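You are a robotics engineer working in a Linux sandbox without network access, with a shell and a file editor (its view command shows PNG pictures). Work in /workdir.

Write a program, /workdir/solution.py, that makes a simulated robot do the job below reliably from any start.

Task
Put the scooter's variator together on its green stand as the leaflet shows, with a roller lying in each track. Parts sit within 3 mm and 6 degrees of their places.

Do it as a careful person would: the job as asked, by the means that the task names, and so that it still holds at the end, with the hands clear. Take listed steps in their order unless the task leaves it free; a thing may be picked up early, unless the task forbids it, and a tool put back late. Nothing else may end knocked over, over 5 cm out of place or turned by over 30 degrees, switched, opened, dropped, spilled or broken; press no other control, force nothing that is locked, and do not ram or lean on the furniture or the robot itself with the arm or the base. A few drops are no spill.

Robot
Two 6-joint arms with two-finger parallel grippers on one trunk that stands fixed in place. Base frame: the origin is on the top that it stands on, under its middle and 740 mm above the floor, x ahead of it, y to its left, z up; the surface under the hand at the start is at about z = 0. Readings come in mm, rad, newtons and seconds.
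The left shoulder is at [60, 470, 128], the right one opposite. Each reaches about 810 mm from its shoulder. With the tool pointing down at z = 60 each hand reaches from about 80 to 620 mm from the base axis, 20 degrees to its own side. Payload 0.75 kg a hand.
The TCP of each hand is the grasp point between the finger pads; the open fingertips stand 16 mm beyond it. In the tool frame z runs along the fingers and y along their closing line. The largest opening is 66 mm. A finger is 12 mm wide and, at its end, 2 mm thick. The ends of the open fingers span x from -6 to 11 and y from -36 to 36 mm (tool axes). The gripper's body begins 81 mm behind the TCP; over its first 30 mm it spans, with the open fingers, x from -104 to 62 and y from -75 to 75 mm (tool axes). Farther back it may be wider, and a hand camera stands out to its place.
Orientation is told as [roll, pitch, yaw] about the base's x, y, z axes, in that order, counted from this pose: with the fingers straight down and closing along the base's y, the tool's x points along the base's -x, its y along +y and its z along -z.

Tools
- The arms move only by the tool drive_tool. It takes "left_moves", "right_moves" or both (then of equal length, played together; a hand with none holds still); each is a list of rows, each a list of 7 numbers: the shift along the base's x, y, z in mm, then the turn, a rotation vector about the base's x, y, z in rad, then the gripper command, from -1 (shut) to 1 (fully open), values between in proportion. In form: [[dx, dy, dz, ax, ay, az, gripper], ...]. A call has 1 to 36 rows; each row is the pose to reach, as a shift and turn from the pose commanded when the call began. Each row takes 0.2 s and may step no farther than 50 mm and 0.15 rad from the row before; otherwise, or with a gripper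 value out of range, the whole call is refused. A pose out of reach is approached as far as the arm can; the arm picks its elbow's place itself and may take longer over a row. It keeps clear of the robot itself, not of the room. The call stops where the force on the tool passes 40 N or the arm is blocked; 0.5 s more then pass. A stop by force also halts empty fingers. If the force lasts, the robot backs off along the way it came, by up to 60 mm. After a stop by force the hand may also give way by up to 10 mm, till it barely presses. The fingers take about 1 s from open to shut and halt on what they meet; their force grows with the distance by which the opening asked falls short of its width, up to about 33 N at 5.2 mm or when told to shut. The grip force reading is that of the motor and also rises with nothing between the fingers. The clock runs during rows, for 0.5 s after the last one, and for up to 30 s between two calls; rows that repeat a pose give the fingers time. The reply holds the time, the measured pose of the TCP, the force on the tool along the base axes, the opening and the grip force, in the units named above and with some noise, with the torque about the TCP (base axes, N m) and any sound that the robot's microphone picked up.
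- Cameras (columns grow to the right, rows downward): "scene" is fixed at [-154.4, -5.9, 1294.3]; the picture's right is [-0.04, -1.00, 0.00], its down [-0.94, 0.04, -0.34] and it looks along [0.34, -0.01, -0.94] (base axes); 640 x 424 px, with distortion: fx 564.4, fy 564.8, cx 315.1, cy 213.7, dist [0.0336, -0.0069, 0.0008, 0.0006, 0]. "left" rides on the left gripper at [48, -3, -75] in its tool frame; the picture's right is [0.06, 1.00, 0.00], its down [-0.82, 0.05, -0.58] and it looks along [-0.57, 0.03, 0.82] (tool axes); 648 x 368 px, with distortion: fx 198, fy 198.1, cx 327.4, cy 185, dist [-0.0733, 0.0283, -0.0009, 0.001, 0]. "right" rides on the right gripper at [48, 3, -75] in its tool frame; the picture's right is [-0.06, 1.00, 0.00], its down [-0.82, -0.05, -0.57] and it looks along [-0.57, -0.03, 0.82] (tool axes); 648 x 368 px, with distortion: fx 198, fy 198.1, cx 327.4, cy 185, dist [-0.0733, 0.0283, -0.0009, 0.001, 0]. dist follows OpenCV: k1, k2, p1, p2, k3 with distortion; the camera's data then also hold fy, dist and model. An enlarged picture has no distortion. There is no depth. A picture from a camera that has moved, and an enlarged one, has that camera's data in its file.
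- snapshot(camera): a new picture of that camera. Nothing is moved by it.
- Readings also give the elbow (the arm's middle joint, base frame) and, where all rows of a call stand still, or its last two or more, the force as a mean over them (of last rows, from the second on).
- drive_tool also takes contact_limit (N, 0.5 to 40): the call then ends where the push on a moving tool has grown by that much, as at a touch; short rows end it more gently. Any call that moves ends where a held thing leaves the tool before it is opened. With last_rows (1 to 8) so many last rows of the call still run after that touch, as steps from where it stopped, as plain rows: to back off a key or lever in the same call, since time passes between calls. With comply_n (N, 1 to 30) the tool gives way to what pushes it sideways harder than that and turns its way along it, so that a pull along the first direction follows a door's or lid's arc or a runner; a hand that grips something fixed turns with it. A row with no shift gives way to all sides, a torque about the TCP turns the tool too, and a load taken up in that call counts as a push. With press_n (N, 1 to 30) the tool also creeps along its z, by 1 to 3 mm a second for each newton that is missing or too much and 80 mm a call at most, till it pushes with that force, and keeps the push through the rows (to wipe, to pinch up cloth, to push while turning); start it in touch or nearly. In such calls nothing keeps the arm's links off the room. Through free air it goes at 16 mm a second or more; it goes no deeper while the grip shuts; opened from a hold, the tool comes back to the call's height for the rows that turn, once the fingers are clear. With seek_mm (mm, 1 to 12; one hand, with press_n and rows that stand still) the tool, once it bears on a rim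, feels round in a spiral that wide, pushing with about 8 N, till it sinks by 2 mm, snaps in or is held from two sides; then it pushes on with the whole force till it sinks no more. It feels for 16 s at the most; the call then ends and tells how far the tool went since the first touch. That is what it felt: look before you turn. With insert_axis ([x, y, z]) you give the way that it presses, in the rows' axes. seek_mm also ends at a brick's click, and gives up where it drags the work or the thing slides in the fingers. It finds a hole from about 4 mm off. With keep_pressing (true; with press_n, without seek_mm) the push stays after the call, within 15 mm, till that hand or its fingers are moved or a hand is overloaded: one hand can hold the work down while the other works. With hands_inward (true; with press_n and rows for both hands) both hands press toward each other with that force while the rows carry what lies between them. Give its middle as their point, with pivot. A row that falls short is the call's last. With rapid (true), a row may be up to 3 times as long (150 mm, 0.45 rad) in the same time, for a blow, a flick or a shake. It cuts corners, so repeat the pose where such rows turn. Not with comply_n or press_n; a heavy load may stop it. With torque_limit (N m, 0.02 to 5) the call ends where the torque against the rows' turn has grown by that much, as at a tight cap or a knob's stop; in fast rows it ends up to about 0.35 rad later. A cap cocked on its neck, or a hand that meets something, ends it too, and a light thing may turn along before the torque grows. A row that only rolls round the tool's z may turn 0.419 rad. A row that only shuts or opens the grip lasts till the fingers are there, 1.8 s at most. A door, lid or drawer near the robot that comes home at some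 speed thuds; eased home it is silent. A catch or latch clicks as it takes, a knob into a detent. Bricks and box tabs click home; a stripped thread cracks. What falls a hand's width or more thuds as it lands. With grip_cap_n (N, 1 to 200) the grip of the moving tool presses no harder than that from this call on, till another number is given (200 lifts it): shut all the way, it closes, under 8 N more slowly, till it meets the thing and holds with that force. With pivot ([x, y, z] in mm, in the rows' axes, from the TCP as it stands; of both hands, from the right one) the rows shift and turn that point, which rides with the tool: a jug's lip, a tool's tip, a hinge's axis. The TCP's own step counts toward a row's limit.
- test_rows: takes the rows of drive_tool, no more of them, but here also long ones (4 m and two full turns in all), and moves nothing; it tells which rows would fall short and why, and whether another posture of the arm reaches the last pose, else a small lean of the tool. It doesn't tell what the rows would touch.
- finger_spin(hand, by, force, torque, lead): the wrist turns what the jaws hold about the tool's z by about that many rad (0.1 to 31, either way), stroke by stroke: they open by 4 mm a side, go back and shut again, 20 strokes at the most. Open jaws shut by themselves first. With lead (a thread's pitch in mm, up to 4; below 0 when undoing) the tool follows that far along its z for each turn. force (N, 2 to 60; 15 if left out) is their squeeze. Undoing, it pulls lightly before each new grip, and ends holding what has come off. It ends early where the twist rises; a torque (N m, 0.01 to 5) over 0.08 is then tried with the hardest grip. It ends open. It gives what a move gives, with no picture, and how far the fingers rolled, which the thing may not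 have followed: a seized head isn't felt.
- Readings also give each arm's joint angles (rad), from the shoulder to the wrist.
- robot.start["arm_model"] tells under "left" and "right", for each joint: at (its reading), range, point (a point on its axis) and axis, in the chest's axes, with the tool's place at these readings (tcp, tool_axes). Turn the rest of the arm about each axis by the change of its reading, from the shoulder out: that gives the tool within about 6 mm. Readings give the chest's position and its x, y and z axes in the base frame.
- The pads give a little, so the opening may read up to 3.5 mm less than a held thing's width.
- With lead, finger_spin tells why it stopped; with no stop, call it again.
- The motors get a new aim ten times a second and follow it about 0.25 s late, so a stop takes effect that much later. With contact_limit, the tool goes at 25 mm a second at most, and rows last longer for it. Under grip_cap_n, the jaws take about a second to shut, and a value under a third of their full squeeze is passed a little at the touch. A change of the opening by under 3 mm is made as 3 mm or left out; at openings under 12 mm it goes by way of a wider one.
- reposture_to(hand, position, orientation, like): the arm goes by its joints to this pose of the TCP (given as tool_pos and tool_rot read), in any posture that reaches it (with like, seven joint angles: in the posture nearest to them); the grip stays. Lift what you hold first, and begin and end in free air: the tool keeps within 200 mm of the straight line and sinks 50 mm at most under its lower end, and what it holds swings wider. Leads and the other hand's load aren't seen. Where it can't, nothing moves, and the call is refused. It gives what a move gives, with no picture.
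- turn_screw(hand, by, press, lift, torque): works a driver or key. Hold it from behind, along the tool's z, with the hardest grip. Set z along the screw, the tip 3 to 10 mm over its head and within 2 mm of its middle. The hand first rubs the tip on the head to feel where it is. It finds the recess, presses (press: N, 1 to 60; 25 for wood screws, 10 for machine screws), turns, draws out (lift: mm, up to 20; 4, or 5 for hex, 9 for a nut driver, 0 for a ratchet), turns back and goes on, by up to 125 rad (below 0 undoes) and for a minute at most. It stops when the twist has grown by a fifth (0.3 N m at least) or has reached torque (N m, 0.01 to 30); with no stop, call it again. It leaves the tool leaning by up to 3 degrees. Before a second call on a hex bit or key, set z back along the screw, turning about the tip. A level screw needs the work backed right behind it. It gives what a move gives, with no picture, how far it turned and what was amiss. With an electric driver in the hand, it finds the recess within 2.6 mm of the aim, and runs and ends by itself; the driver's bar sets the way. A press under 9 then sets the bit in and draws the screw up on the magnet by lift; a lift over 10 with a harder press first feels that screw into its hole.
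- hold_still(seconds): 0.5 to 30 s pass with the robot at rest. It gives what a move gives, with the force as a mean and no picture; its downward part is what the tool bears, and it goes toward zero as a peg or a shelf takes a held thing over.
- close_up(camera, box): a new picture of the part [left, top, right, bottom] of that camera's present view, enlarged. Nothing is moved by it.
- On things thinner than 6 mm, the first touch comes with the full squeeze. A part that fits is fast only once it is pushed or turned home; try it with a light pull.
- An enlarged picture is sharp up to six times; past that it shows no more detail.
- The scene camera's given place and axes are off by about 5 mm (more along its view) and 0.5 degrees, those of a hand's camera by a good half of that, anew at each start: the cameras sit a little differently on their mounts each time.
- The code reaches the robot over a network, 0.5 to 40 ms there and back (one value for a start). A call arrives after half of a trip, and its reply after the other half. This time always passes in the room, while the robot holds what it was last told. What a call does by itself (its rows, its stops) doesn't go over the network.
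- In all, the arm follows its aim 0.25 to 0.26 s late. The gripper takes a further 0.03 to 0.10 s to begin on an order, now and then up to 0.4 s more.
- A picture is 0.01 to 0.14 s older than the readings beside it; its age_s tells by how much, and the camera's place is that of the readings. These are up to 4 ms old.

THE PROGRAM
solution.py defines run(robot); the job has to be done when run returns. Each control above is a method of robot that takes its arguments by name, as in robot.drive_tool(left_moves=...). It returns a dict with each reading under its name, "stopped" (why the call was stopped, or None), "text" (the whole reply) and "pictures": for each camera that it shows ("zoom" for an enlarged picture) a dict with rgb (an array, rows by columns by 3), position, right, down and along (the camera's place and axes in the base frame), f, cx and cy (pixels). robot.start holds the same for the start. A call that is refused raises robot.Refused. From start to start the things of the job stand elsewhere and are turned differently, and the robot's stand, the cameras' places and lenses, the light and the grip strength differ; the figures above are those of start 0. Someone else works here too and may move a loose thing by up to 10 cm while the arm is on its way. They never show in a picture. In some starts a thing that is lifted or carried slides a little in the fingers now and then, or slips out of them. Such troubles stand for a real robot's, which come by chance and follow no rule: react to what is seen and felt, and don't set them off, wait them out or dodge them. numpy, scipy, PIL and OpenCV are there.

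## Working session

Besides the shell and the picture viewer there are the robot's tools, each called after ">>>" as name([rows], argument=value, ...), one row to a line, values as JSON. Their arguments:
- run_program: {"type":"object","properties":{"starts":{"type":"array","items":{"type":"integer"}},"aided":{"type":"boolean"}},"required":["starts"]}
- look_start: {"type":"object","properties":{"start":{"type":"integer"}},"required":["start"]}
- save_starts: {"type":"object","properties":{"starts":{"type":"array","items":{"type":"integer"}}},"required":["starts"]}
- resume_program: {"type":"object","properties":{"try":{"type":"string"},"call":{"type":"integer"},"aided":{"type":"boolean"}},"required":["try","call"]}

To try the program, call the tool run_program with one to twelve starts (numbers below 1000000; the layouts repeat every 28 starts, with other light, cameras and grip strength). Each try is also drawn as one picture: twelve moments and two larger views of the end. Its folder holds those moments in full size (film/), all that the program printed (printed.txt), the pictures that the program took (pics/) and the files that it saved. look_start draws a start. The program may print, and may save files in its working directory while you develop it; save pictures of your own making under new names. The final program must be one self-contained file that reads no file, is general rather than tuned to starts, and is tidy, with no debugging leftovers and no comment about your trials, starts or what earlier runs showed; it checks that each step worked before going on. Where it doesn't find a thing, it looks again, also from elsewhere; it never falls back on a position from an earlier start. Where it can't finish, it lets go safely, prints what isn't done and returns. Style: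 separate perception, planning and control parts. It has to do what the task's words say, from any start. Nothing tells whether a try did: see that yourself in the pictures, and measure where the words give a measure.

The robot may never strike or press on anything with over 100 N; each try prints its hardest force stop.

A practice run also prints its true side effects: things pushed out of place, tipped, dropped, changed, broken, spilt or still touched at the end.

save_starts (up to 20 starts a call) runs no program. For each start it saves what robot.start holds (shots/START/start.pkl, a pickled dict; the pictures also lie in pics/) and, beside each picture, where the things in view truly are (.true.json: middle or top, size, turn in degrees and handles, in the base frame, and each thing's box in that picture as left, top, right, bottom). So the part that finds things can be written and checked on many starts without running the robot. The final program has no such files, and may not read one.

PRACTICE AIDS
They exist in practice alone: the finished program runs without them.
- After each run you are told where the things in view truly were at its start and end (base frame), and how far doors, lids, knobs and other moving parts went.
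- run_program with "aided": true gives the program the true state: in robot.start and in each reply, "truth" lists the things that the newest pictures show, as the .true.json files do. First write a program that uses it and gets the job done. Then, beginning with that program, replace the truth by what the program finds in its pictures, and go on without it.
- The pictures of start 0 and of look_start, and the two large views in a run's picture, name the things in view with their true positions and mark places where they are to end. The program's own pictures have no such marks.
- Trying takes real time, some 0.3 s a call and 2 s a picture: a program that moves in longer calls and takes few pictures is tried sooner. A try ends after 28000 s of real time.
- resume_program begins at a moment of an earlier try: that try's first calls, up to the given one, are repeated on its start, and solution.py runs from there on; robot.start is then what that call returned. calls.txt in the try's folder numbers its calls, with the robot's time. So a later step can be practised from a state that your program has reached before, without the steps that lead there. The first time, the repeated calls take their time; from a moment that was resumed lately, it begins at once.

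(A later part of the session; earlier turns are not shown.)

```bash
cd /workdir && cat src/e_chain.py src/f_calibration.py src/g_terrain.py src/h_plans.py
```

```text
# ----------------------------------------------------------------------------------------------
# Kinematics
# ----------------------------------------------------------------------------------------------

SIDES = ('right', 'left')
JOINTS = [0, 1, 3, 4, 5, 6]
DOWN = np.diag([-1., 1., -1.])


def read_pose(reply, side):
    matrix = Rotation.from_euler('xyz', reply[side + '_tool_rot']).as_matrix() @ DOWN
    return pose(matrix, reply[side + '_tool_pos'])


class Chain:
    """One arm's six joints, from the robot's own model of them."""

    def __init__(self, start, side):
        model = start['arm_model'][side]
        chest = shift(*start['chest position'])
        self.side = side
        self.at, self.limits = np.array(model['at'])[JOINTS], np.array(model['range'])[JOINTS]
        self.points, self.axes = apply(chest, model['point'])[JOINTS], unit(np.array(model['axis'])[JOINTS])
        self.tool = chest @ pose(orthonormal(np.transpose(model['tool_axes'])), model['tcp'])
        self.wrist = inv(self.tool) @ np.r_[self.points[4], 1]
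        self.crosses = np.array([np.cross(np.eye(3), axis) for axis in self.axes])

    def frames(self, q):
        """The tool's pose, and a point on each joint's axis with that axis."""
        angles = (q - self.at)[:, None, None]
        turns = np.eye(3) + np.sin(angles) * self.crosses + (1 - np.cos(angles)) * self.crosses @ self.crosses
        matrix, origin, points, axes = np.eye(3), np.zeros(3), np.empty((6, 3)), np.empty((6, 3))
        for j, turn in enumerate(turns):
            points[j], axes[j] = matrix @ self.points[j] + origin, matrix @ self.axes[j]
            matrix = matrix @ turn
            origin = points[j] - matrix @ self.points[j]
        return pose(matrix, origin) @ self.tool, points, axes

    def forward(self, q):
        return self.frames(q)[0]

    def jacobian(self, q, offset=np.eye(4)):
        """The pose `offset` on the tool, and how it turns (first three rows) and shifts with each joint."""
        tool, points, axes = self.frames(q)
        place = tool @ offset
        return place, np.r_[axes.T, np.cross(axes, place[:3, 3] - points).T]

    def solve(self, goal, q):
        """The joints for a tool pose, in the posture of q; None where there are none."""
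        for _ in range(30):
            place, jacobian = self.jacobian(q)
            step = np.linalg.solve(jacobian, np.r_[rotvec(goal @ inv(place)), goal[:3, 3] - place[:3, 3]])
            size = np.abs(step).max()
            q = q + step * min(1, 0.5 / max(size, 1e-9))
            if size < 1e-4:
                return q
        return None

    def upright_posture(self, goal):
        """The joints for a tool pose with the elbow up, all well within their ranges; else None."""
        wrist = goal @ self.wrist
        offset = wrist[:3] - self.points[1]
        upper, fore = np.linalg.norm(np.diff(self.points[[1, 2, 4]], axis=0), axis=1)
        if not 0.3 < np.linalg.norm(offset) / (upper + fore) < 0.975:
            return None
        azimuth = heading(offset)
        q = self.solve(goal, np.array([azimuth, 0.3, 1.3, 0, 1.5, wrap(azimuth - heading(goal[:, 1]) + np.pi / 2)]))
        if q is None:
            return None
        q = wrap(q)
        return q if np.all((q > self.limits[:, 0] + 0.12) & (q < self.limits[:, 1] - 0.12)) else None

    def joints_of(self, reply):
        """The joint readings, sharpened by the finer reading of the tool's place."""
        q = np.array(reply[self.side + '_joint angles'])[JOINTS]
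        read, (place, jacobian) = read_pose(reply, self.side), self.jacobian(q)
        weighted = jacobian.T * np.repeat([1 / 0.0007 ** 2, 1 / 0.12 ** 2], 3)
        error = np.r_[rotvec(read @ inv(place)), read[:3, 3] - place[:3, 3]]
        return q + np.linalg.solve(weighted @ jacobian + np.eye(6) / 0.0006 ** 2, weighted @ error)


class Calibration:
    """How the arms truly stand in the pulley's frame, worked out from sightings of the pulley.

    The unknowns are a correction of the robot's place and, for each arm, the offsets of its joint
    readings and a correction of its camera's mount.
    """

    DEVIATIONS = np.r_[0.002, 0.002, 0.05, 15, 15, 2,
                       [0.02, 0.01, 0.01, 0.05, 0.02, 0.04, 0.005, 0.005, 0.005, 2.5, 2.5, 2.5] * 2]
    NOISE = np.repeat([0.0025, 0.35], 3)
    MIDDLE = np.array([0, 0, 55.])

    def __init__(self, start):
        self.chains = {side: Chain(start, side) for side in SIDES}
        self.told_mounts = {side: inv(chain.forward(chain.joints_of(start))) @ View(start['pictures'][side]).pose
                            for side, chain in self.chains.items()}
        self.rough_base, self.sightings = np.eye(4), []
        self.adopt(np.zeros(30))

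    @staticmethod
    def columns(side):
        return np.arange(12) + 6 + 12 * SIDES.index(side)

    def adopt(self, errors):
        self.errors, self.base = errors, step_pose(errors[:6]) @ self.rough_base
        self.offsets = {side: errors[self.columns(side)[:6]] for side in SIDES}
        self.mounts = {side: self.told_mounts[side] @ step_pose(errors[self.columns(side)[6:]]) for side in SIDES}

    def camera(self, side, q):
        return self.base @ self.chains[side].forward(q + self.offsets[side]) @ self.mounts[side]

    def misfit(self, side, q, camera):
        """How far a sighting lies from the model, and how the unknowns would change that."""
        base = self.base
        tool, points, axes = self.chains[side].frames(q + self.offsets[side])
        expected = base @ tool @ self.mounts[side]
        error = camera @ inv(expected)

        def turns(about, through):
            return np.r_[about.T, np.cross(about, self.MIDDLE - through).T]

        def shifts(along):
            return np.r_[np.zeros((3, 3)), along]
        jacobian = np.zeros((6, 30))
        jacobian[:, :6] = np.c_[turns(np.eye(3), np.zeros(3)), shifts(np.eye(3))]
        jacobian[:, self.columns(side)] = np.c_[turns(axes @ base[:3, :3].T, apply(base, points)),
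                                                turns(expected[:3, :3].T, expected[:3, 3]),
                                                shifts(expected[:3, :3])]
        residual = np.r_[rotvec(error), apply(error, self.MIDDLE) - self.MIDDLE]
        return residual / self.NOISE, jacobian / self.NOISE[:, None]

    def add(self, side, q, camera):
        """Takes in that the camera truly stood at this pose when the joints read q."""
        if not self.sightings:
            moved = camera @ inv(self.camera(side, q))
            self.rough_base = pose(rot_z(heading(moved[:, 0])), moved[:3, 3] * [1, 1, 0])
            self.adopt(self.errors)
        self.sightings.append((side, q, camera))
        for k in range(3):
            normal, pull = np.diag(self.DEVIATIONS ** -2.), -self.errors / self.DEVIATIONS ** 2
            for sighting in self.sightings:
                residual, jacobian = self.misfit(*sighting)
                weight = 1 / (1 + residual @ residual / 30) if k else 1
                normal, pull = normal + weight * jacobian.T @ jacobian, pull + weight * jacobian.T @ residual
            self.adopt(self.errors + np.linalg.solve(normal, pull))
# ----------------------------------------------------------------------------------------------
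# Planning: the room that the hand needs and the room that there is
# ----------------------------------------------------------------------------------------------

ROOMS = np.array([2, 5, 10])


def hand_points(opening):
    """Points on the hand, in its own frame, and for each the index of the room that it needs."""
    points = [[x, side * (opening / 2 + y), -back]
              for back in (0, 3, 6, 10, 14, 19, 25, 32, 40, 49, 59, 70, 81) for side in (-1, 1)
              for x in np.linspace(-5 - 0.367 * back, 5 + 0.226 * back, 5) for y in (0.1 * back, 1.5 + 0.366 * back)]
    for backs, xs, ys in (((92, 127), (-25, 25), (-75, 75)), ((86, 125), (35, 62), (-24, 24)),
                          ((104, 145), (-107, -45), (-32, 32)), ((150, 220), (-40, 40), (-40, 40))):
        points += [[x, y, -back] for back in backs for x in np.linspace(*xs, 4) for y in np.linspace(*ys, 9)]
    points = np.array(points)
    return points, np.digitize(-points[:, 2], [22, 75])


class Terrain:
    """A map of how high things stand, one cell a millimetre, widened by each of the ROOMS."""

    CORNER, SIZE = np.array([-480, -640]), (860, 1440)

    def __init__(self, base, leaflet, parts):
        cells = np.moveaxis(np.indices(self.SIZE, np.float32), 0, -1) + self.CORNER.astype(np.float32)

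        def distance(point):
            return np.hypot(cells[..., 0] - point[0], cells[..., 1] - point[1])
        height = (BOARD_TOP * on_board(cells)).astype(np.float32)
        for mesh, place in [(RAILS, np.eye(4)), *bodies_of(parts)]:
            height = np.maximum(height, self.tops(mesh, place))
        foot, half = (shift(165), 280) if leaflet is None else (leaflet, LEAFLET_WIDTH / 2 + 3)
        behind, beside = np.moveaxis((cells - foot[:2, 3]) @ foot[:2, :2], -1, 0)
        card = LEAFLET_SLOPE * (behind + 3) * (np.abs(beside) < half)
        to_mast = distance(base[:3, 3])
        mast = np.select([to_mast < 22, to_mast < 40, to_mast < 50], [2000, 115, 50])
        feet = [np.select([r < 70, r < 125], [200, 30]) for r in (distance(apply(base, [60, y, 0])) for y in (-470, 470))]
        self.height = np.max([height, card, mast, *feet], axis=0).astype(np.float32)
        self.widened = np.array([cv2.dilate(self.height, cv2.getStructuringElement(cv2.MORPH_ELLIPSE, (2 * r + 1,) * 2))
                                 for r in ROOMS])

    def tops(self, mesh, place):
        corners = apply(place, mesh.vertices)[mesh.faces[mesh.normals @ place[2, :3] > 0.02]]
        height = np.zeros(self.SIZE, np.float32)
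        for face in corners[np.argsort(corners[..., 2].max(1))]:
            cv2.fillConvexPoly(height, np.round(face[:, :2] - self.CORNER).astype(np.int32)[:, ::-1].copy(),
                               float(face[:, 2].max()))
        return height

    def cell(self, points):
        return tuple(np.clip(np.round(points[..., :2] - self.CORNER).astype(int), 0, np.array(self.SIZE) - 1).T)

    def headroom(self, points, rooms):
        """By how much the lowest of these points clears what is under and beside it."""
        return np.min(points[:, 2] - self.widened[(rooms, *self.cell(points))] - 0.7 * ROOMS[rooms])

    def level_floor(self, point, radius):
        """The floor's height if it is flat and bare this far round a point, else None."""
        i, j = self.cell(point)
        patch = self.height[i - radius:i + radius + 1, j - radius:j + radius + 1]
        return float(patch.max()) if patch.size and np.ptp(patch) < 0.1 and patch.max() < BOARD_TOP + 1 else None
# ----------------------------------------------------------------------------------------------
# Planning: grasps, places to set a part down, and ways. Poses are the hand's, in the pulley's frame.
# ----------------------------------------------------------------------------------------------

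HOVER = 24.

# A plan takes a part by `grasp` and ends with the hand at `release`: over a free `spot`, or else at the seat.
Grasp = namedtuple('Grasp', 'hand width opening lean cost')
Plan = namedtuple('Plan', 'arm grasp release spot')


def hand_axes(yaw, lean):
    """The hand pointing down, leaned so that its tips point along the yaw."""
    return rot_z(yaw) @ rot(-Y * lean) @ DOWN


def raised(place, by):
    return shift(z=by) @ place


def turns_left(kind, axes):
    """How many quarter turns a part lacks of lying as it will in the pulley."""
    upward = axes[2, 2]
    if kind == 'roller':
        return int(abs(upward) > 0.7)
    return int(abs(upward) < 0.7) + 2 * int(upward < -0.7 and kind in ('slide', 'plate'))


def stance(part):
    """Axes of the part as it lies: z up, and x along its own z unless that stands upright."""
    axes = part.pose[:3, :3]
    along = axes[:, 0 if abs(axes[2, 2]) > 0.7 else 2]
    if part.kind == 'slide' or abs(axes[2, 2]) > 0.7:
        k = np.argmax(np.abs(axes[2]))
        up = axes[:, k] * np.sign(axes[2, k])
    else:
        up = unit(Z - along * along[2])
    return np.c_[along, np.cross(up, along), up]


def grasps(part, for_seat):
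    """The ways to take a part: those fit for seating it, or else all that hold it safely."""
    kind, frame, mesh = part.kind, stance(part), MESHES[part.kind]
    standing = abs(part.pose[2, 2]) > 0.7
    yaws = range(0, 360, 15 if standing and kind != 'slide' else 90)
    leans = (0, 10, -10, 20, -20, 30, -30, 40, -40, 45, -45, 50, -50)
    depths = {'collar': (1,), 'plate': (2.3,), 'slide': (1.5, -1.5)}.get(kind, (3.5, 1))
    if for_seat:
        yaws = {'roller': (90, 270), 'slide': (0, 180)}.get(kind, yaws)
        leans = leans if kind == 'roller' else (0,)
        depths = {'boss': (-2.5,), 'roller': (-3,), 'slide': (-1,)}.get(kind, depths)
    anchors = [apply(part.pose, Z * 6.5 * (kind == 'plate'))]
    if kind == 'boss':
        anchors = [part.pose[:3, 3] + way * 9 for way in ([frame[:, 2]] if standing else [frame[:, 0], -frame[:, 0]])]
    for yaw, lean in product(np.radians(yaws), np.radians(leans)):
        axes = frame @ hand_axes(yaw, lean)
        width = 22.9 if kind == 'plate' else np.ptp(mesh.vertices @ (part.pose[:3, :3].T @ axes[:, 1]))
        safe_depths = depths if kind == 'slide' or abs(lean) > 0.5 else depths[:1]
        flat_faces = kind == 'slide' or abs(axes[:, 1] @ part.pose[:3, 2]) > 0.7
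        play = (0, 3.5, -3.5) if not for_seat and (flat_faces or not standing) else (0,)
        for anchor, depth, aside, spare in product(anchors if width < 30 else [], safe_depths, play, (11, 6)):
            cost = (abs(lean) + 0.5 * (spare < 8) + 0.3 * (kind == 'slide' and width > 11.6)
                    + 0.2 * depths.index(depth) + 0.1 * abs(aside))
            tips = anchor + depth * axes[:, 2] + aside * np.cross(axes[:, 1], frame[:, 2])
            yield Grasp(pose(axes, tips), width, width + spare, lean, cost)


def seatings(seat, held):
    """The poses of the hand that put a part, held in it at this pose, in its seat."""
    if seat.kind == 'roller':
        both = [hand_axes(heading(seat.pose[:, 3]) + flip, 0) for flip in (0, np.pi)]
        return [pose(axes, seat.pose[:3, 3] - axes @ held[:3, 3]) for axes in both]
    if held[2, 2] > 0:
        held = held @ pose(rot(X * np.pi))
    spins = np.radians(range(0, 360, {'slide': 360, 'plate': 120}.get(seat.kind, 30)))
    return [seat.pose @ pose(rot_z(spin)) @ inv(held) for spin in spins]


def strain(arm, hand):
    """How awkward a pose is for an arm, with the room to lift from it; None if it is out of reach."""
    q = arm.joints_for(hand)
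    if q is None or arm.joints_for(raised(hand, HOVER + 15)) is None:
        return None
    return 0.04 * q[5] ** 2 + 0.1 * q[3] ** 2 + 0.05 * np.abs(q - arm.q).sum()


class Planner:
    """Plans the next move of one part among the others."""

    def __init__(self, arms, terrain, part):
        self.arms, self.terrain, self.part = arms, terrain, part
        self.shapes, self.spots = {}, {}

    def has_room(self, hand, opening):
        key = round(opening)
        if key not in self.shapes:
            self.shapes[key] = hand_points(key)
        points, rooms = self.shapes[key]
        return self.terrain.headroom(apply(hand, points), rooms) > 0

    def reachable_grasps(self, arm, for_seat):
        rated = [(strain(arm, grasp.hand), grasp) for grasp in grasps(self.part, for_seat)
                 if self.has_room(grasp.hand, grasp.opening)]
        return sorted((grasp._replace(cost=grasp.cost + cost) for cost, grasp in rated if cost is not None),
                      key=lambda grasp: grasp.cost)

    def plans(self, seat):
        """Plans that bring the part nearer to its seat, the best first."""
        lacking = turns_left(self.part.kind, self.part.pose)
        if not lacking:
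            yield from self.seating_plans(seat)
        options = [(arm, grasp) for arm in self.arms for grasp in self.reachable_grasps(arm, False)]
        for turning, handy in ((True, True), (True, False), (False, True)) if lacking else ((False, True),):
            rated = [(grasp.cost + (grasp.lean - turn) ** 2 * turning + grasp.lean ** 2 * turning
                      + 0.15 * self.arms.index(arm), turn, arm, grasp)
                     for arm, grasp in options for turn in ((-np.pi / 2, np.pi / 2) if turning else (0,))
                     if not turning or self.helps(grasp, turn, lacking)]
            for _, turn, arm, grasp in sorted(rated, key=lambda entry: entry[0]):
                end = self.set_down(arm, inv(grasp.hand) @ self.part.pose, grasp.lean - turn, grasp.opening, handy)
                if end:
                    yield Plan(arm, grasp, *end)

    def seating_plans(self, seat):
        arm = self.arms[0]
        for grasp in self.reachable_grasps(arm, True):
            rated = [(strain(arm, raised(hand, seat.entry)), hand)
                     for hand in seatings(seat, inv(grasp.hand) @ self.part.pose)]
            rated = [entry for entry in rated if entry[0] is not None]
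            if rated:
                yield Plan(arm, grasp, min(rated, key=lambda entry: entry[0])[1], None)

    def helps(self, grasp, turn, lacking):
        """Whether this quarter turn about the closing line sets the part more nearly right, fingers on top."""
        after = pose(hand_axes(0, grasp.lean - turn)) @ inv(grasp.hand) @ self.part.pose
        return (abs(grasp.lean - turn) < 0.9 and turns_left(self.part.kind, after) < lacking
                and (self.part.kind != 'boss' or after[2, 3] < 0))

    def free_spots(self, arm, handy):
        """Bare places that this arm reaches, and the seating arm too if they are to be `handy`."""
        if (arm, handy) not in self.spots:
            shoulders = [a.shoulder() for a in ((arm, self.arms[0]) if handy else (arm,))]
            rated = []
            for x, y in product(range(130, 460, 12), range(-330, 330, 12)):
                spot = apply(arm.calibration.base, [x, y, 0])
                farthest = max(np.linalg.norm((spot - shoulder)[:2]) for shoulder in shoulders)
                floor = self.terrain.level_floor(spot, RADII[self.part.kind] + 8) if farthest < 560 else None
                if floor is not None:
                    crowded = sum(self.terrain.level_floor(spot, radius) is None for radius in (28, 36, 44))
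                    cost = max(farthest - 500, 0) + 15 * crowded + 0.15 * np.linalg.norm(spot) + max(200 - x, 0)
                    rated.append((cost, np.r_[spot[:2], floor]))
            self.spots[arm, handy] = [spot for _, spot in sorted(rated, key=lambda entry: entry[0])][:60]
        return self.spots[arm, handy]

    def set_down(self, arm, held, lean, opening, handy=True):
        """The hand's pose that sets the part down with this lean and the free spot for it, or None."""
        kind = self.part.kind
        for spot in self.free_spots(arm, handy):
            rated = []
            for yaw in heading(spot - arm.shoulder()) + np.radians(range(0, 360, 30)):
                hand = resting(kind, held, hand_axes(yaw, lean), spot)
                cost = strain(arm, hand) if self.has_room(hand, opening) else None
                if cost is not None:
                    after = hand @ held
                    pointing_away = after[:3, 2] @ unit(spot - self.arms[0].shoulder())
                    rated.append((cost + pointing_away * (turns_left(kind, after) == 1), hand))
            if rated:
                return min(rated, key=lambda entry: entry[0])[1], spot
        return None


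def resting(kind, held, axes, spot):
    """The hand's pose, with about these axes, in which the held part rests squarely on a spot."""
    axes = swing(stance(Part(kind, pose(axes) @ held))[:, 2], Z) @ axes
    part = pose(axes) @ held
    lowest = apply(part, MESHES[kind].vertices)[:, 2].min()
    return pose(axes, spot - np.r_[part[:2, 3], lowest])


def route(arm, terrain, goal, opening, load=np.zeros((0, 3))):
    """Poses to pass on the way to a goal so that the hand and its load stay clear; None if there are none."""
    points = np.r_[hand_points(opening)[0], load]
    start, hub = arm.hand(), arm.hub()

    def at_least(place, height):
        return raised(place, max(height - place[2, 3], 0))

    def is_clear(way):
        joints = [arm.joints_for(place) for place in way]
        if any(q is None for q in joints):
            return False
        path = np.array([joints[0]] + [q for a, b in zip(joints, joints[1:]) for q in arm.line(a, b)])
        hands = [arm.hand(a + (b - a) * t) for a, b in zip(path, path[1:]) for t in (0.3, 0.7, 1)]
        return all(terrain.headroom(apply(hand, points), len(ROOMS) - 1) > 4 for hand in hands)
    heights = sorted(product((0, 55, 75, 105, 140, 180), repeat=2), key=lambda pair: sum(pair) + abs(pair[0] - pair[1]) / 3)
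    for vias in ([], [pose(end[:3, :3], hub) for end in (start, goal)]):
        tried = set()
        for pair in heights:
            first, last = at_least(start, pair[0]), at_least(goal, pair[1])
            if (first[2, 3], last[2, 3]) not in tried and is_clear([first, *vias, last]):
                return [first] * int(first[2, 3] > start[2, 3]) + [*vias, last] + [goal] * int(last[2, 3] > goal[2, 3])
            tried.add((first[2, 3], last[2, 3]))
    return None


def vantage(arm, target, distance, yaw, slant, off=10):
    """The hand's pose whose camera sees a target from this far and this slant, `off` degrees beside its tips' way."""
    yaw, slant, off = np.radians([yaw, slant, off])
    axes = hand_axes(yaw, slant - off)
    camera = np.asarray(target) - distance * hand_axes(yaw, slant)[:, 2]
    return pose(axes, camera - axes @ inv(arm.hand_in_camera)[:3, 3])
```

```bash
cd /workdir && cat src/i_arm.py src/j_job.py
```

```text
# ----------------------------------------------------------------------------------------------
# Control: one arm with soft, sticking joints, its fingers and its camera
# ----------------------------------------------------------------------------------------------

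FULL_OPENING = 66.


class Trouble(Exception):
    """A step did not work out."""


class Arm:
    """Moves the hand (origin midway between the fingertips) to true poses in the pulley's frame."""

    def __init__(self, robot, side, calibration):
        self.robot, self.side, self.calibration = robot, side, calibration
        self.chain = calibration.chains[side]
        self.hand_in_camera = inv(calibration.mounts[side]) @ shift(5, 0, 13)
        self.lens = View(robot.start['pictures'][side])
        self.opening, self.bias, self.in_step, self.finger_score = FULL_OPENING, np.zeros(6), False, 0.5
        self.note(robot.start)
        self.command = self.q + self.resistance(self.q)[0]

    def note(self, reply):
        self.q, self.width = self.chain.joints_of(reply), reply[self.side + '_width']

    def camera(self, q=None):
        return self.calibration.camera(self.side, self.q if q is None else q)

    def hand(self, q=None):
        return self.camera(q) @ self.hand_in_camera

    def shoulder(self):
        return apply(self.calibration.base, self.chain.points[1])

    def hub(self):
        """A point in free air from which the hand gets everywhere."""
        return apply(self.calibration.base, [260, np.sign(self.chain.points[1, 1]) * 130, 150])

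    def rest(self):
        """Where the hand waits, out of the other's way."""
        return self.calibration.base @ pose(DOWN, [290, np.sign(self.chain.points[1, 1]) * 400, 220])

    def joints_for(self, hand, near=None):
        """The joint readings at which the hand truly has this pose; None if it is out of reach."""
        offsets = self.calibration.offsets[self.side]
        tool = inv(self.calibration.base) @ hand @ inv(self.calibration.mounts[self.side] @ self.hand_in_camera)
        q = self.chain.upright_posture(tool) if near is None else self.chain.solve(tool, near + offsets)
        return None if q is None else q - offsets

    def resistance(self, q):
        """How far the command has to lead each joint: against its load, and against its friction."""
        levers = -self.chain.jacobian(q)[1][5] / 100
        load = np.array([0, 5.2, 0, 0, 0, 0]) - levers * [0, 5.2, 3.7, 10, 7.5, 0]
        friction = np.array([5.2, 0, 0, 3, 3.1, 6.5]) + np.abs(levers) * [0, 2.9, 3.05, 0, 0, 0]
        return load / 1000 + self.bias, friction / 1000

    def rows_for(self, commands):
        """Rows for drive_tool through these joint commands, none too long, each with its command."""
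        rows, last = [], self.command
        for command in commands:
            step = pose_step(inv(self.chain.forward(last)) @ self.chain.forward(command))
            count = int(1 + max(np.linalg.norm(step[:3]) / 0.145, np.linalg.norm(step[3:]) / 48))
            rows += [last + (command - last) * k / count for k in range(1, count + 1)]
            last = command
        return rows

    def moves_to(self, commands):
        origin, grip = self.chain.forward(self.command), float(np.clip(2 * self.opening / FULL_OPENING - 1, -1, 1))
        return {self.side + '_moves': [[*(tool[:3, 3] - origin[:3, 3]).tolist(), *rotvec(tool @ inv(origin)).tolist(), grip]
                                       for tool in map(self.chain.forward, commands)]}

    def send(self, commands):
        rows = self.rows_for(commands)
        for first in range(0, len(rows), 36):
            reply = self.robot.drive_tool(**self.moves_to(rows[first:first + 36]))
            self.note(reply)
            self.command = rows[first:first + 36][-1]
            if reply['stopped']:
                self.command, self.in_step = self.q + self.resistance(self.q)[0], False
                raise Trouble(f"the {self.side} arm was stopped: {reply['stopped']}")

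    def follow(self, path):
        """Runs through these joint readings, one a row, and leaves each joint at rest in its play."""
        commands, last, lead = [], self.q, np.zeros(6)
        for q in path:
            load, friction = self.resistance(q)
            if np.abs(q - last).max() > 1e-6:
                lead = np.clip((q - last) / 0.0005, -1, 1) * (np.abs(q - last) > 0.0002)
            commands.append(q + load + lead * friction)
            last = q
        self.send(commands + [commands[-1], last + load])

    def line(self, start, goal, slow=0.):
        """Joint readings along a straight line between two sets of them; the last `slow` mm go slowly."""
        a, b = self.hand(start)[:3, 3], self.hand(goal)[:3, 3]
        length = max(np.linalg.norm(b - a), 1e-6)
        turn = 4 * max(np.linalg.norm(rotvec(inv(self.hand(q)) @ self.hand(q + (goal - start) / 4)))
                       for q in (start, (start + goal) / 2))
        share = max(1 - slow / length, 0)
        fast, gentle = int(np.ceil(share * max(length / 38, turn / 0.125))), int(np.ceil(min(slow, length) / 3))
        path = []
        for t in np.r_[np.linspace(0, share, fast + 1)[1:], np.linspace(share, 1, gentle + 1)[1:]]:
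            between = start + (goal - start) * t
            q = self.joints_for(pose(self.hand(between)[:3, :3], a + (b - a) * t), between)
            path.append(between if q is None or np.abs(q - between).max() > 0.7 else q)
        return path

    def path_through(self, goals, slow=0.):
        path = [self.q]
        for k, goal in enumerate(goals, 1):
            q = self.joints_for(goal)
            if q is None:
                raise Trouble(f"a pose is out of the {self.side} arm's reach")
            path += self.line(path[-1], q, slow if k == len(goals) else 0) + [q] * (k < len(goals))
        return path[1:]

    def accepts(self, *goals):
        """Whether the robot will let the hand pass through these poses."""
        path = self.path_through(goals)[::-1]
        reply = self.robot.test_rows(**self.moves_to(path[::len(path) // 36 + 1][::-1]))
        return not any('fall short' in key for key in reply)

    def go(self, *goals, slow=0.):
        """Moves along straight lines through these poses."""
        self.follow(self.path_through(goals, slow))
        if np.linalg.norm(self.hand()[:3, 3] - goals[-1][:3, 3]) > 20:
            self.in_step = False
            raise Trouble(f'the {self.side} hand did not get where it should')

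    def come_down(self, *goals):
        """Ends a way with a slow descent in free air, and learns from it how far the joints sag."""
        above, aim = raised(goals[-1], 12), self.joints_for(goals[-1])
        self.go(*goals[:-1], above, goals[-1], slow=13)
        moved = np.abs(aim - self.joints_for(above)) > 0.006
        self.bias = np.clip(self.bias + 0.7 * (aim - self.q) * moved, -0.02, 0.02)

    def align(self, goal, point, tolerance):
        """Brings a point that rides with the hand plumb over its place, last by the wrist, which sticks least."""
        def miss(q):
            hand = self.hand(q)
            return np.r_[(apply(goal, point) - apply(hand, point))[:2], 30 * rotvec(goal @ inv(hand))[2]]
        for _ in range(5):
            tilt, error = angle_between(self.hand()[:3, 2], goal[:3, 2]), miss(self.q)
            if np.linalg.norm(error[:2]) > 2.5 or tilt > 0.025:
                self.come_down(goal)
            elif np.linalg.norm(error) > tolerance:
                slopes = np.array([(error - miss(self.q + 1e-4 * e)) / 1e-4 for e in np.eye(6)[3:]])
                q = self.q + np.r_[0, 0, 0, np.linalg.solve(slopes @ slopes.T + 20 * np.eye(3), slopes @ error)]
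                (load, friction), way = self.resistance(q), np.sign(q - self.q)
                self.send([q + load - way * (friction + 0.012)] * 2 + [q + load + way * friction] * 4 + [q + load])
                self.bias[3:] += 0.5 * np.clip(q - self.q, -0.004, 0.004)[3:]
            else:
                return

    def lower(self, goal, point=(0, 0, 0)):
        """Takes a point that rides with the hand slowly to its place, without turning; tells how high it stayed."""
        self.go(shift(*(apply(goal, point) - apply(self.hand(), point))) @ self.hand(), slow=100)
        return (apply(self.hand(), point) - apply(goal, point))[2]

    def lift(self, by):
        self.go(raised(self.hand(), by), slow=0.)

    def jump(self, goal):
        """Goes to a pose in free air by the robot's own way, which also makes the command known."""
        q = self.joints_for(goal)
        if q is None:
            raise Trouble(f"a pose is out of the {self.side} arm's reach")
        q = q + self.resistance(q)[0]
        tool = self.chain.forward(q)
        angles = Rotation.from_matrix(tool[:3, :3] @ DOWN).as_euler('xyz')
        reply = self.robot.reposture_to(hand=self.side, position=tool[:3, 3].tolist(),
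                                        orientation=angles.tolist(), like=np.insert(q, 2, 0).tolist())
        self.note(reply)
        self.command, self.in_step = q, True

    def grip(self, opening):
        self.opening = opening
        self.send([self.command])

    def look(self, point=None, radius=None):
        """An enlarged picture that shows `radius` mm round a point, or else the whole view."""
        camera, size = self.camera(), self.lens.size
        if point is None:
            picture = self.robot.snapshot(camera=self.side)['pictures'][self.side]
        else:
            seen = apply(inv(camera), point)
            half = size / size[1] * np.clip(radius * self.lens.f[1] / max(seen[2], 1), size[1] / 12, size[1] / 2)
            middle = np.clip(self.lens.project(seen), half, size - half)
            box = np.round(np.r_[middle - half, middle + half]).astype(int).tolist()
            picture = self.robot.close_up(camera=self.side, box=box)['pictures']['zoom']
        view = View(picture)
        view.pose, view.covers = camera, [(finger_mesh(self.width), self.hand_in_camera)]
        return view
# ----------------------------------------------------------------------------------------------
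# Control: the job, step by step
# ----------------------------------------------------------------------------------------------

# Looks at the pulley: distance, yaw, slant.
SIGHTS = {'right': ((220, 70, 30), (200, 150, 10), (200, -60, 10)), 'left': ((330, -70, 40), (360, -92, 52))}
# Looks over the work top: arm, target in the robot's frame, distance, yaw, slant.
OUTLOOKS = ([(0, (280, y, 0), 340, 90, slant) for y, slant in ((-30, 15), (-200, 5), (-370, 0))]
            + [(1, (280, y, 0), 340, -90, slant) for y, slant in ((130, 5), (290, 0))])
FURTHER_OUTLOOKS = [(int(y > 0), (x, y, 0), 280, yaw, slant) for y in (-320, -180, -40, 100, 240, 380)
                    for x, yaw, slant in ((430, 0, 25), (130, -110 * np.sign(y), 20))]
# The fingertips stay above these heights in the pulley, clear of its bush and stops.
LOWEST_TIPS = {'boss': 55.7, 'roller': 59., 'slide': 59., 'plate': 66., 'collar': 74.}


class Job:
    def __init__(self, robot):
        self.robot, self.calibration = robot, Calibration(robot.start)
        self.arms = [Arm(robot, side, self.calibration) for side in SIDES]
        self.loose, self.seated, self.letdowns = [], {}, []
        self.leaflet = self.busy = self.held = self.workplace = None

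    # ---- Getting about

    def parts(self):
        return self.loose + list(self.seated.values())

    def terrain(self, without=None):
        return Terrain(self.calibration.base, self.leaflet, [part for part in self.parts() if part is not without])

    def way(self, arm, goal, opening):
        load = np.zeros((0, 3)) if self.held is None else apply(self.held.pose, MESHES[self.held.kind].vertices[::3])
        way = route(arm, self.terrain(), goal, max(opening, arm.width), load)
        if way is None:
            raise Trouble(f'there is no free way for the {arm.side} hand')
        return way

    def use(self, arm):
        """Gets the other arm out of the way."""
        if self.busy not in (None, arm):
            self.busy.go(*self.way(self.busy, self.busy.rest(), self.busy.opening))
        self.busy = arm

    def travel(self, arm, goal):
        self.use(arm)
        arm.go(*self.way(arm, goal, arm.opening))

    # ---- Looking

    def get_bearings(self):
        """Finds the fingers and the pulley, and from those how the arms truly stand."""
        right, left = self.arms
        left.jump(left.rest())
        for target in ([300, -130, 0], [260, -20, 0], [340, -230, 0], [280, 80, 0]):
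            right.jump(vantage(right, target, 360, 0, 5))
            stand = find_stand(right.look())
            view = right.look(stand + 40 * Z, 100)
            if self.take_sighting(right, view, find_pulley(view, pose(point=stand), np.radians(np.arange(0, 360, 10)))):
                break
        else:
            raise Trouble('the pulley was not found')
        self.busy = right
        for arm in self.arms:
            for sight in SIGHTS[arm.side]:
                goal = vantage(arm, 50 * Z, *sight)
                if arm.joints_for(goal) is not None:
                    self.travel(arm, goal)
                    view = arm.look(45 * Z, 70)
                    self.take_sighting(arm, view, find_pulley(view, np.eye(4)))
                    self.measure_fingers(arm)
            self.survey([outlook for outlook in OUTLOOKS if self.arms[outlook[0]] is arm])

    def take_sighting(self, arm, view, fit):
        good = fit.score > 0.45 and fit.count > 150
        if good:
            self.calibration.add(arm.side, arm.q, inv(fit.pose) @ view.pose)
        return good

    @staticmethod
    def measure_fingers(arm):
        if arm.finger_score < 0.9:
            fit = find_fingers(arm.look(arm.hand()[:3, 3], 33), arm.hand_in_camera, arm.width)
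            if fit.score > arm.finger_score:
                arm.hand_in_camera, arm.finger_score = fit.pose, fit.score

    def missing(self):
        return [kind for kind, count in NEEDED.items() if sum(part.kind == kind for part in self.parts()) < count]

    def survey(self, outlooks):
        """Looks for missing parts from one outlook after the other until none is missing."""
        for index, target, distance, yaw, slant in outlooks:
            arm, target = self.arms[index], apply(self.calibration.base, target)
            goal = vantage(arm, target, distance, yaw, slant, 7)
            if self.missing() and arm.joints_for(goal) is not None:
                arm.opening = FULL_OPENING
                try:
                    self.travel(arm, goal)
                except Trouble:
                    self.recover()
                else:
                    self.scan(arm, target, 0.46 * distance)

    def is_news(self, point):
        """Whether a part could lie here that is not known yet."""
        x, y, _ = apply(inv(self.calibration.base), point)
        return (point[0] < 215 and x > -20 and abs(y) < 480 and np.hypot(x, y) > 50
                and not (on_stand(point) and not self.letdowns)
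                and sum(np.linalg.norm((point - other)[:2]) < 15 for other in self.letdowns) < 3
                and not any(np.linalg.norm((point - part.pose[:3, 3])[:2]) < RADII[part.kind] + 6 for part in self.parts()))

    def scan(self, arm, target, radius):
        """Takes a closer look at each spot that may be a missing part."""
        if self.leaflet is None and arm is self.arms[1]:
            self.leaflet = find_leaflet(arm.look())
        wide = arm.look(target, radius)
        for kind in NEEDED:
            spots = [spot for spot in find_spots(wide, kind, target, 280) if self.is_news(spot)]
            for spot in spots[:NEEDED[kind] + 3]:
                kinds = [k for k in dict.fromkeys((kind, 'boss')) if k in self.missing()]
                if kinds and self.is_news(spot):
                    view = arm.look(spot, RADII[kind] + 30)
                    part = next(filter(None, (recognise(view, k, spot, bodies_of(self.parts())) for k in kinds)), None)
                    if part and self.is_news(part.pose[:3, 3]):
                        self.loose.append(part)

    def search(self, near=None):
        """Looks for what is missing, first round the place where it was last."""
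        outlooks = OUTLOOKS + FURTHER_OUTLOOKS
        if near is not None:
            target = apply(inv(self.calibration.base), near) * [1, 1, 0]
            index = int(target[1] > 0)
            yaw = np.degrees(heading(target - self.arms[index].chain.points[1]))
            outlooks = [(index, target, 290, yaw + turn, 20) for turn in (0, 60)] + outlooks
        self.survey(outlooks)

    def check_seat(self, arm, index):
        """Looks whether a seat is properly filled, and notes it."""
        seat = SEATS[index]
        self.seated.pop(index, None)
        view = arm.look(seat.pose[:3, 3], RADII[seat.kind] + 10)
        place = find_seated(view, seat, bodies_of(self.parts()))
        if place is not None:
            self.seated[index] = Part(seat.kind, seat.pose)
        return place is not None

    # ---- Handling

    def forget(self, part):
        self.loose = [other for other in self.loose if other is not part]

    def choose_plan(self, part, seat):
        """The best plan that the robot accepts, and the way to its start."""
        planner = Planner(self.arms, self.terrain(part), part)
        for _, plan in zip(range(25), planner.plans(seat)):
            try:
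                way = self.way(plan.arm, raised(plan.grasp.hand, HOVER + 12), plan.grasp.opening)
            except Trouble:
                continue
            if plan.arm.accepts(*way, plan.grasp.hand):
                return plan, way
        raise Trouble(f'there is no way to take a {part.kind}')

    def reach_for(self, part, seat):
        """Brings a hand over a part and looks at it from there; gives the part as seen and the plan for it."""
        looker = None
        for _ in range(5):
            self.workplace = part.pose[:3, 3]
            plan, way = self.choose_plan(part, seat)
            arm, hover = plan.arm, raised(plan.grasp.hand, HOVER)
            offset = pose_step(inv(arm.hand()) @ hover)
            if arm is looker and np.linalg.norm(offset[:3]) < 0.3 and np.linalg.norm(offset[3:]) < 12:
                return part, plan
            self.use(arm)
            arm.opening = plan.grasp.opening + 8
            arm.come_down(*way[:-1], hover)
            self.forget(part)
            view, looker = arm.look(part.pose[:3, 3], RADII[part.kind] + 12), arm
            seen = recognise(view, part.kind, part.pose[:3, 3], bodies_of(self.parts()), part.pose)
            if seen is None:
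                self.letdowns.append(part.pose[:3, 3])
                raise Trouble(f'a {part.kind} is not where it was')
            part = seen
            self.loose.append(part)
        raise Trouble(f'a {part.kind} looks different each time')

    def pick(self, arm, part, grasp):
        arm.opening = grasp.opening
        arm.align(raised(grasp.hand, HOVER), np.zeros(3), 1.)
        if arm.lower(grasp.hand) > 3.5:
            raise Trouble(f'the fingers do not get round a {part.kind}')
        arm.grip(0)
        if not -4.5 < arm.width - grasp.width < 2.5:
            arm.grip(grasp.opening)
            raise Trouble(f'the fingers missed a {part.kind}')
        self.forget(part)
        self.held, self.grasp = Part(part.kind, inv(grasp.hand) @ part.pose), grasp
        arm.lift(HOVER + 10)

    def look_at_held(self, arm):
        kind, place = self.held
        view = arm.look(apply(arm.hand(), place[:3, 3]), RADII[kind] + 6)
        place = find_held(view, kind, arm.hand(), place) if arm.width > 5 else None
        if place is None:
            raise Trouble(f'a {kind} is not in the hand as it should be')
        self.held = Part(kind, place)

    def let_go(self, arm, spare):
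        part, self.held = Part(self.held.kind, arm.hand() @ self.held.pose), None
        arm.grip(self.grasp.width + spare)
        return part

    def put_down(self, arm, release, spot):
        hover = raised(release, 10)
        arm.come_down(*self.way(arm, raised(hover, 12), arm.width)[:-1], hover)
        self.look_at_held(arm)
        arm.lower(raised(resting(*self.held, arm.hand()[:3, :3], spot), -0.5))
        self.loose.append(self.let_go(arm, 7))
        arm.lift(HOVER + 15)

    def insert(self, arm, release, index):
        seat = SEATS[index]
        hover = raised(release, seat.entry + 7)
        arm.come_down(*self.way(arm, raised(hover, 12), arm.width)[:-1], hover)
        for _ in range(4):
            self.look_at_held(arm)
            view = arm.look(60 * Z, 55)
            others = bodies_of([*self.seated.values(), Part(seat.kind, arm.hand() @ self.held.pose)])[1:]
            self.take_sighting(arm, view, match(view, PULLEY, np.eye(4), spread_of(1, 2), 0, others))
            release = min(seatings(seat, self.held.pose), key=lambda hand: np.linalg.norm(rotvec(inv(hand) @ hover)))
            nose = self.held.pose[:3, 3] + 19 * Z * (seat.kind == 'boss')
            arm.align(raised(release, seat.entry + 4), nose, 0.45)
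            end = max(LOWEST_TIPS[seat.kind] - release[2, 3], -0.5)
            if arm.lower(raised(release, max(seat.entry - 6, end)), nose) < 2.2:
                if seat.entry - 6 <= end or arm.lower(raised(release, end), nose) < 2.2:
                    break
            arm.go(hover, slow=100)
        else:
            raise Trouble(f'the {seat.kind} does not go in')
        self.let_go(arm, 4)
        arm.go(raised(arm.hand(), 16), raised(arm.hand(), 40))
        if not self.check_seat(arm, index):
            raise Trouble(f'the {seat.kind} is not seen in its seat')

    def recover(self):
        """Gets the busy hand empty and into free air."""
        arm = self.busy
        if self.held is not None and arm.width < 5:
            self.held = None
            self.letdowns.append(arm.hand()[:3, 3])
        arm.lift(30)
        if not arm.in_step:
            arm.jump(arm.hand())
        if self.held is not None:
            planner = Planner(self.arms, self.terrain(), Part(self.held.kind, arm.hand() @ self.held.pose))
            release, spot = planner.set_down(arm, self.held.pose, self.grasp.lean, self.grasp.opening)
            arm.come_down(*self.way(arm, raised(release, 22), arm.width)[:-1], raised(release, 10))
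            arm.lower(release)
            self.loose.append(self.let_go(arm, 7))
            arm.lift(HOVER + 15)

    def fill(self, index):
        seat, setbacks = SEATS[index], 0
        for _ in range(14):
            if index in self.seated:
                return
            if self.missing():
                self.search(self.workplace)
            candidates = [part for part in self.loose if part.kind == seat.kind]
            if not candidates:
                raise Trouble(f'no {seat.kind} was found')
            part = min(candidates, key=lambda part: np.linalg.norm((part.pose[:3, 3] - self.arms[0].shoulder())[:2]))
            try:
                part, plan = self.reach_for(part, seat)
                self.pick(plan.arm, part, plan.grasp)
                if plan.spot is None:
                    self.insert(plan.arm, plan.release, index)
                else:
                    self.put_down(plan.arm, plan.release, plan.spot)
            except Trouble as trouble:
                print('Setback:', trouble)
                setbacks += 1
                self.recover()
                if setbacks > 4:
                    raise
        raise Trouble(f'the {seat.kind} could not be seated')


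def run(robot):
    job = Job(robot)
    try:
        job.get_bearings()
        for index in range(len(SEATS)):
            job.fill(index)
    except Trouble as trouble:
        print('Not done:', trouble)
    job.use(None)
```

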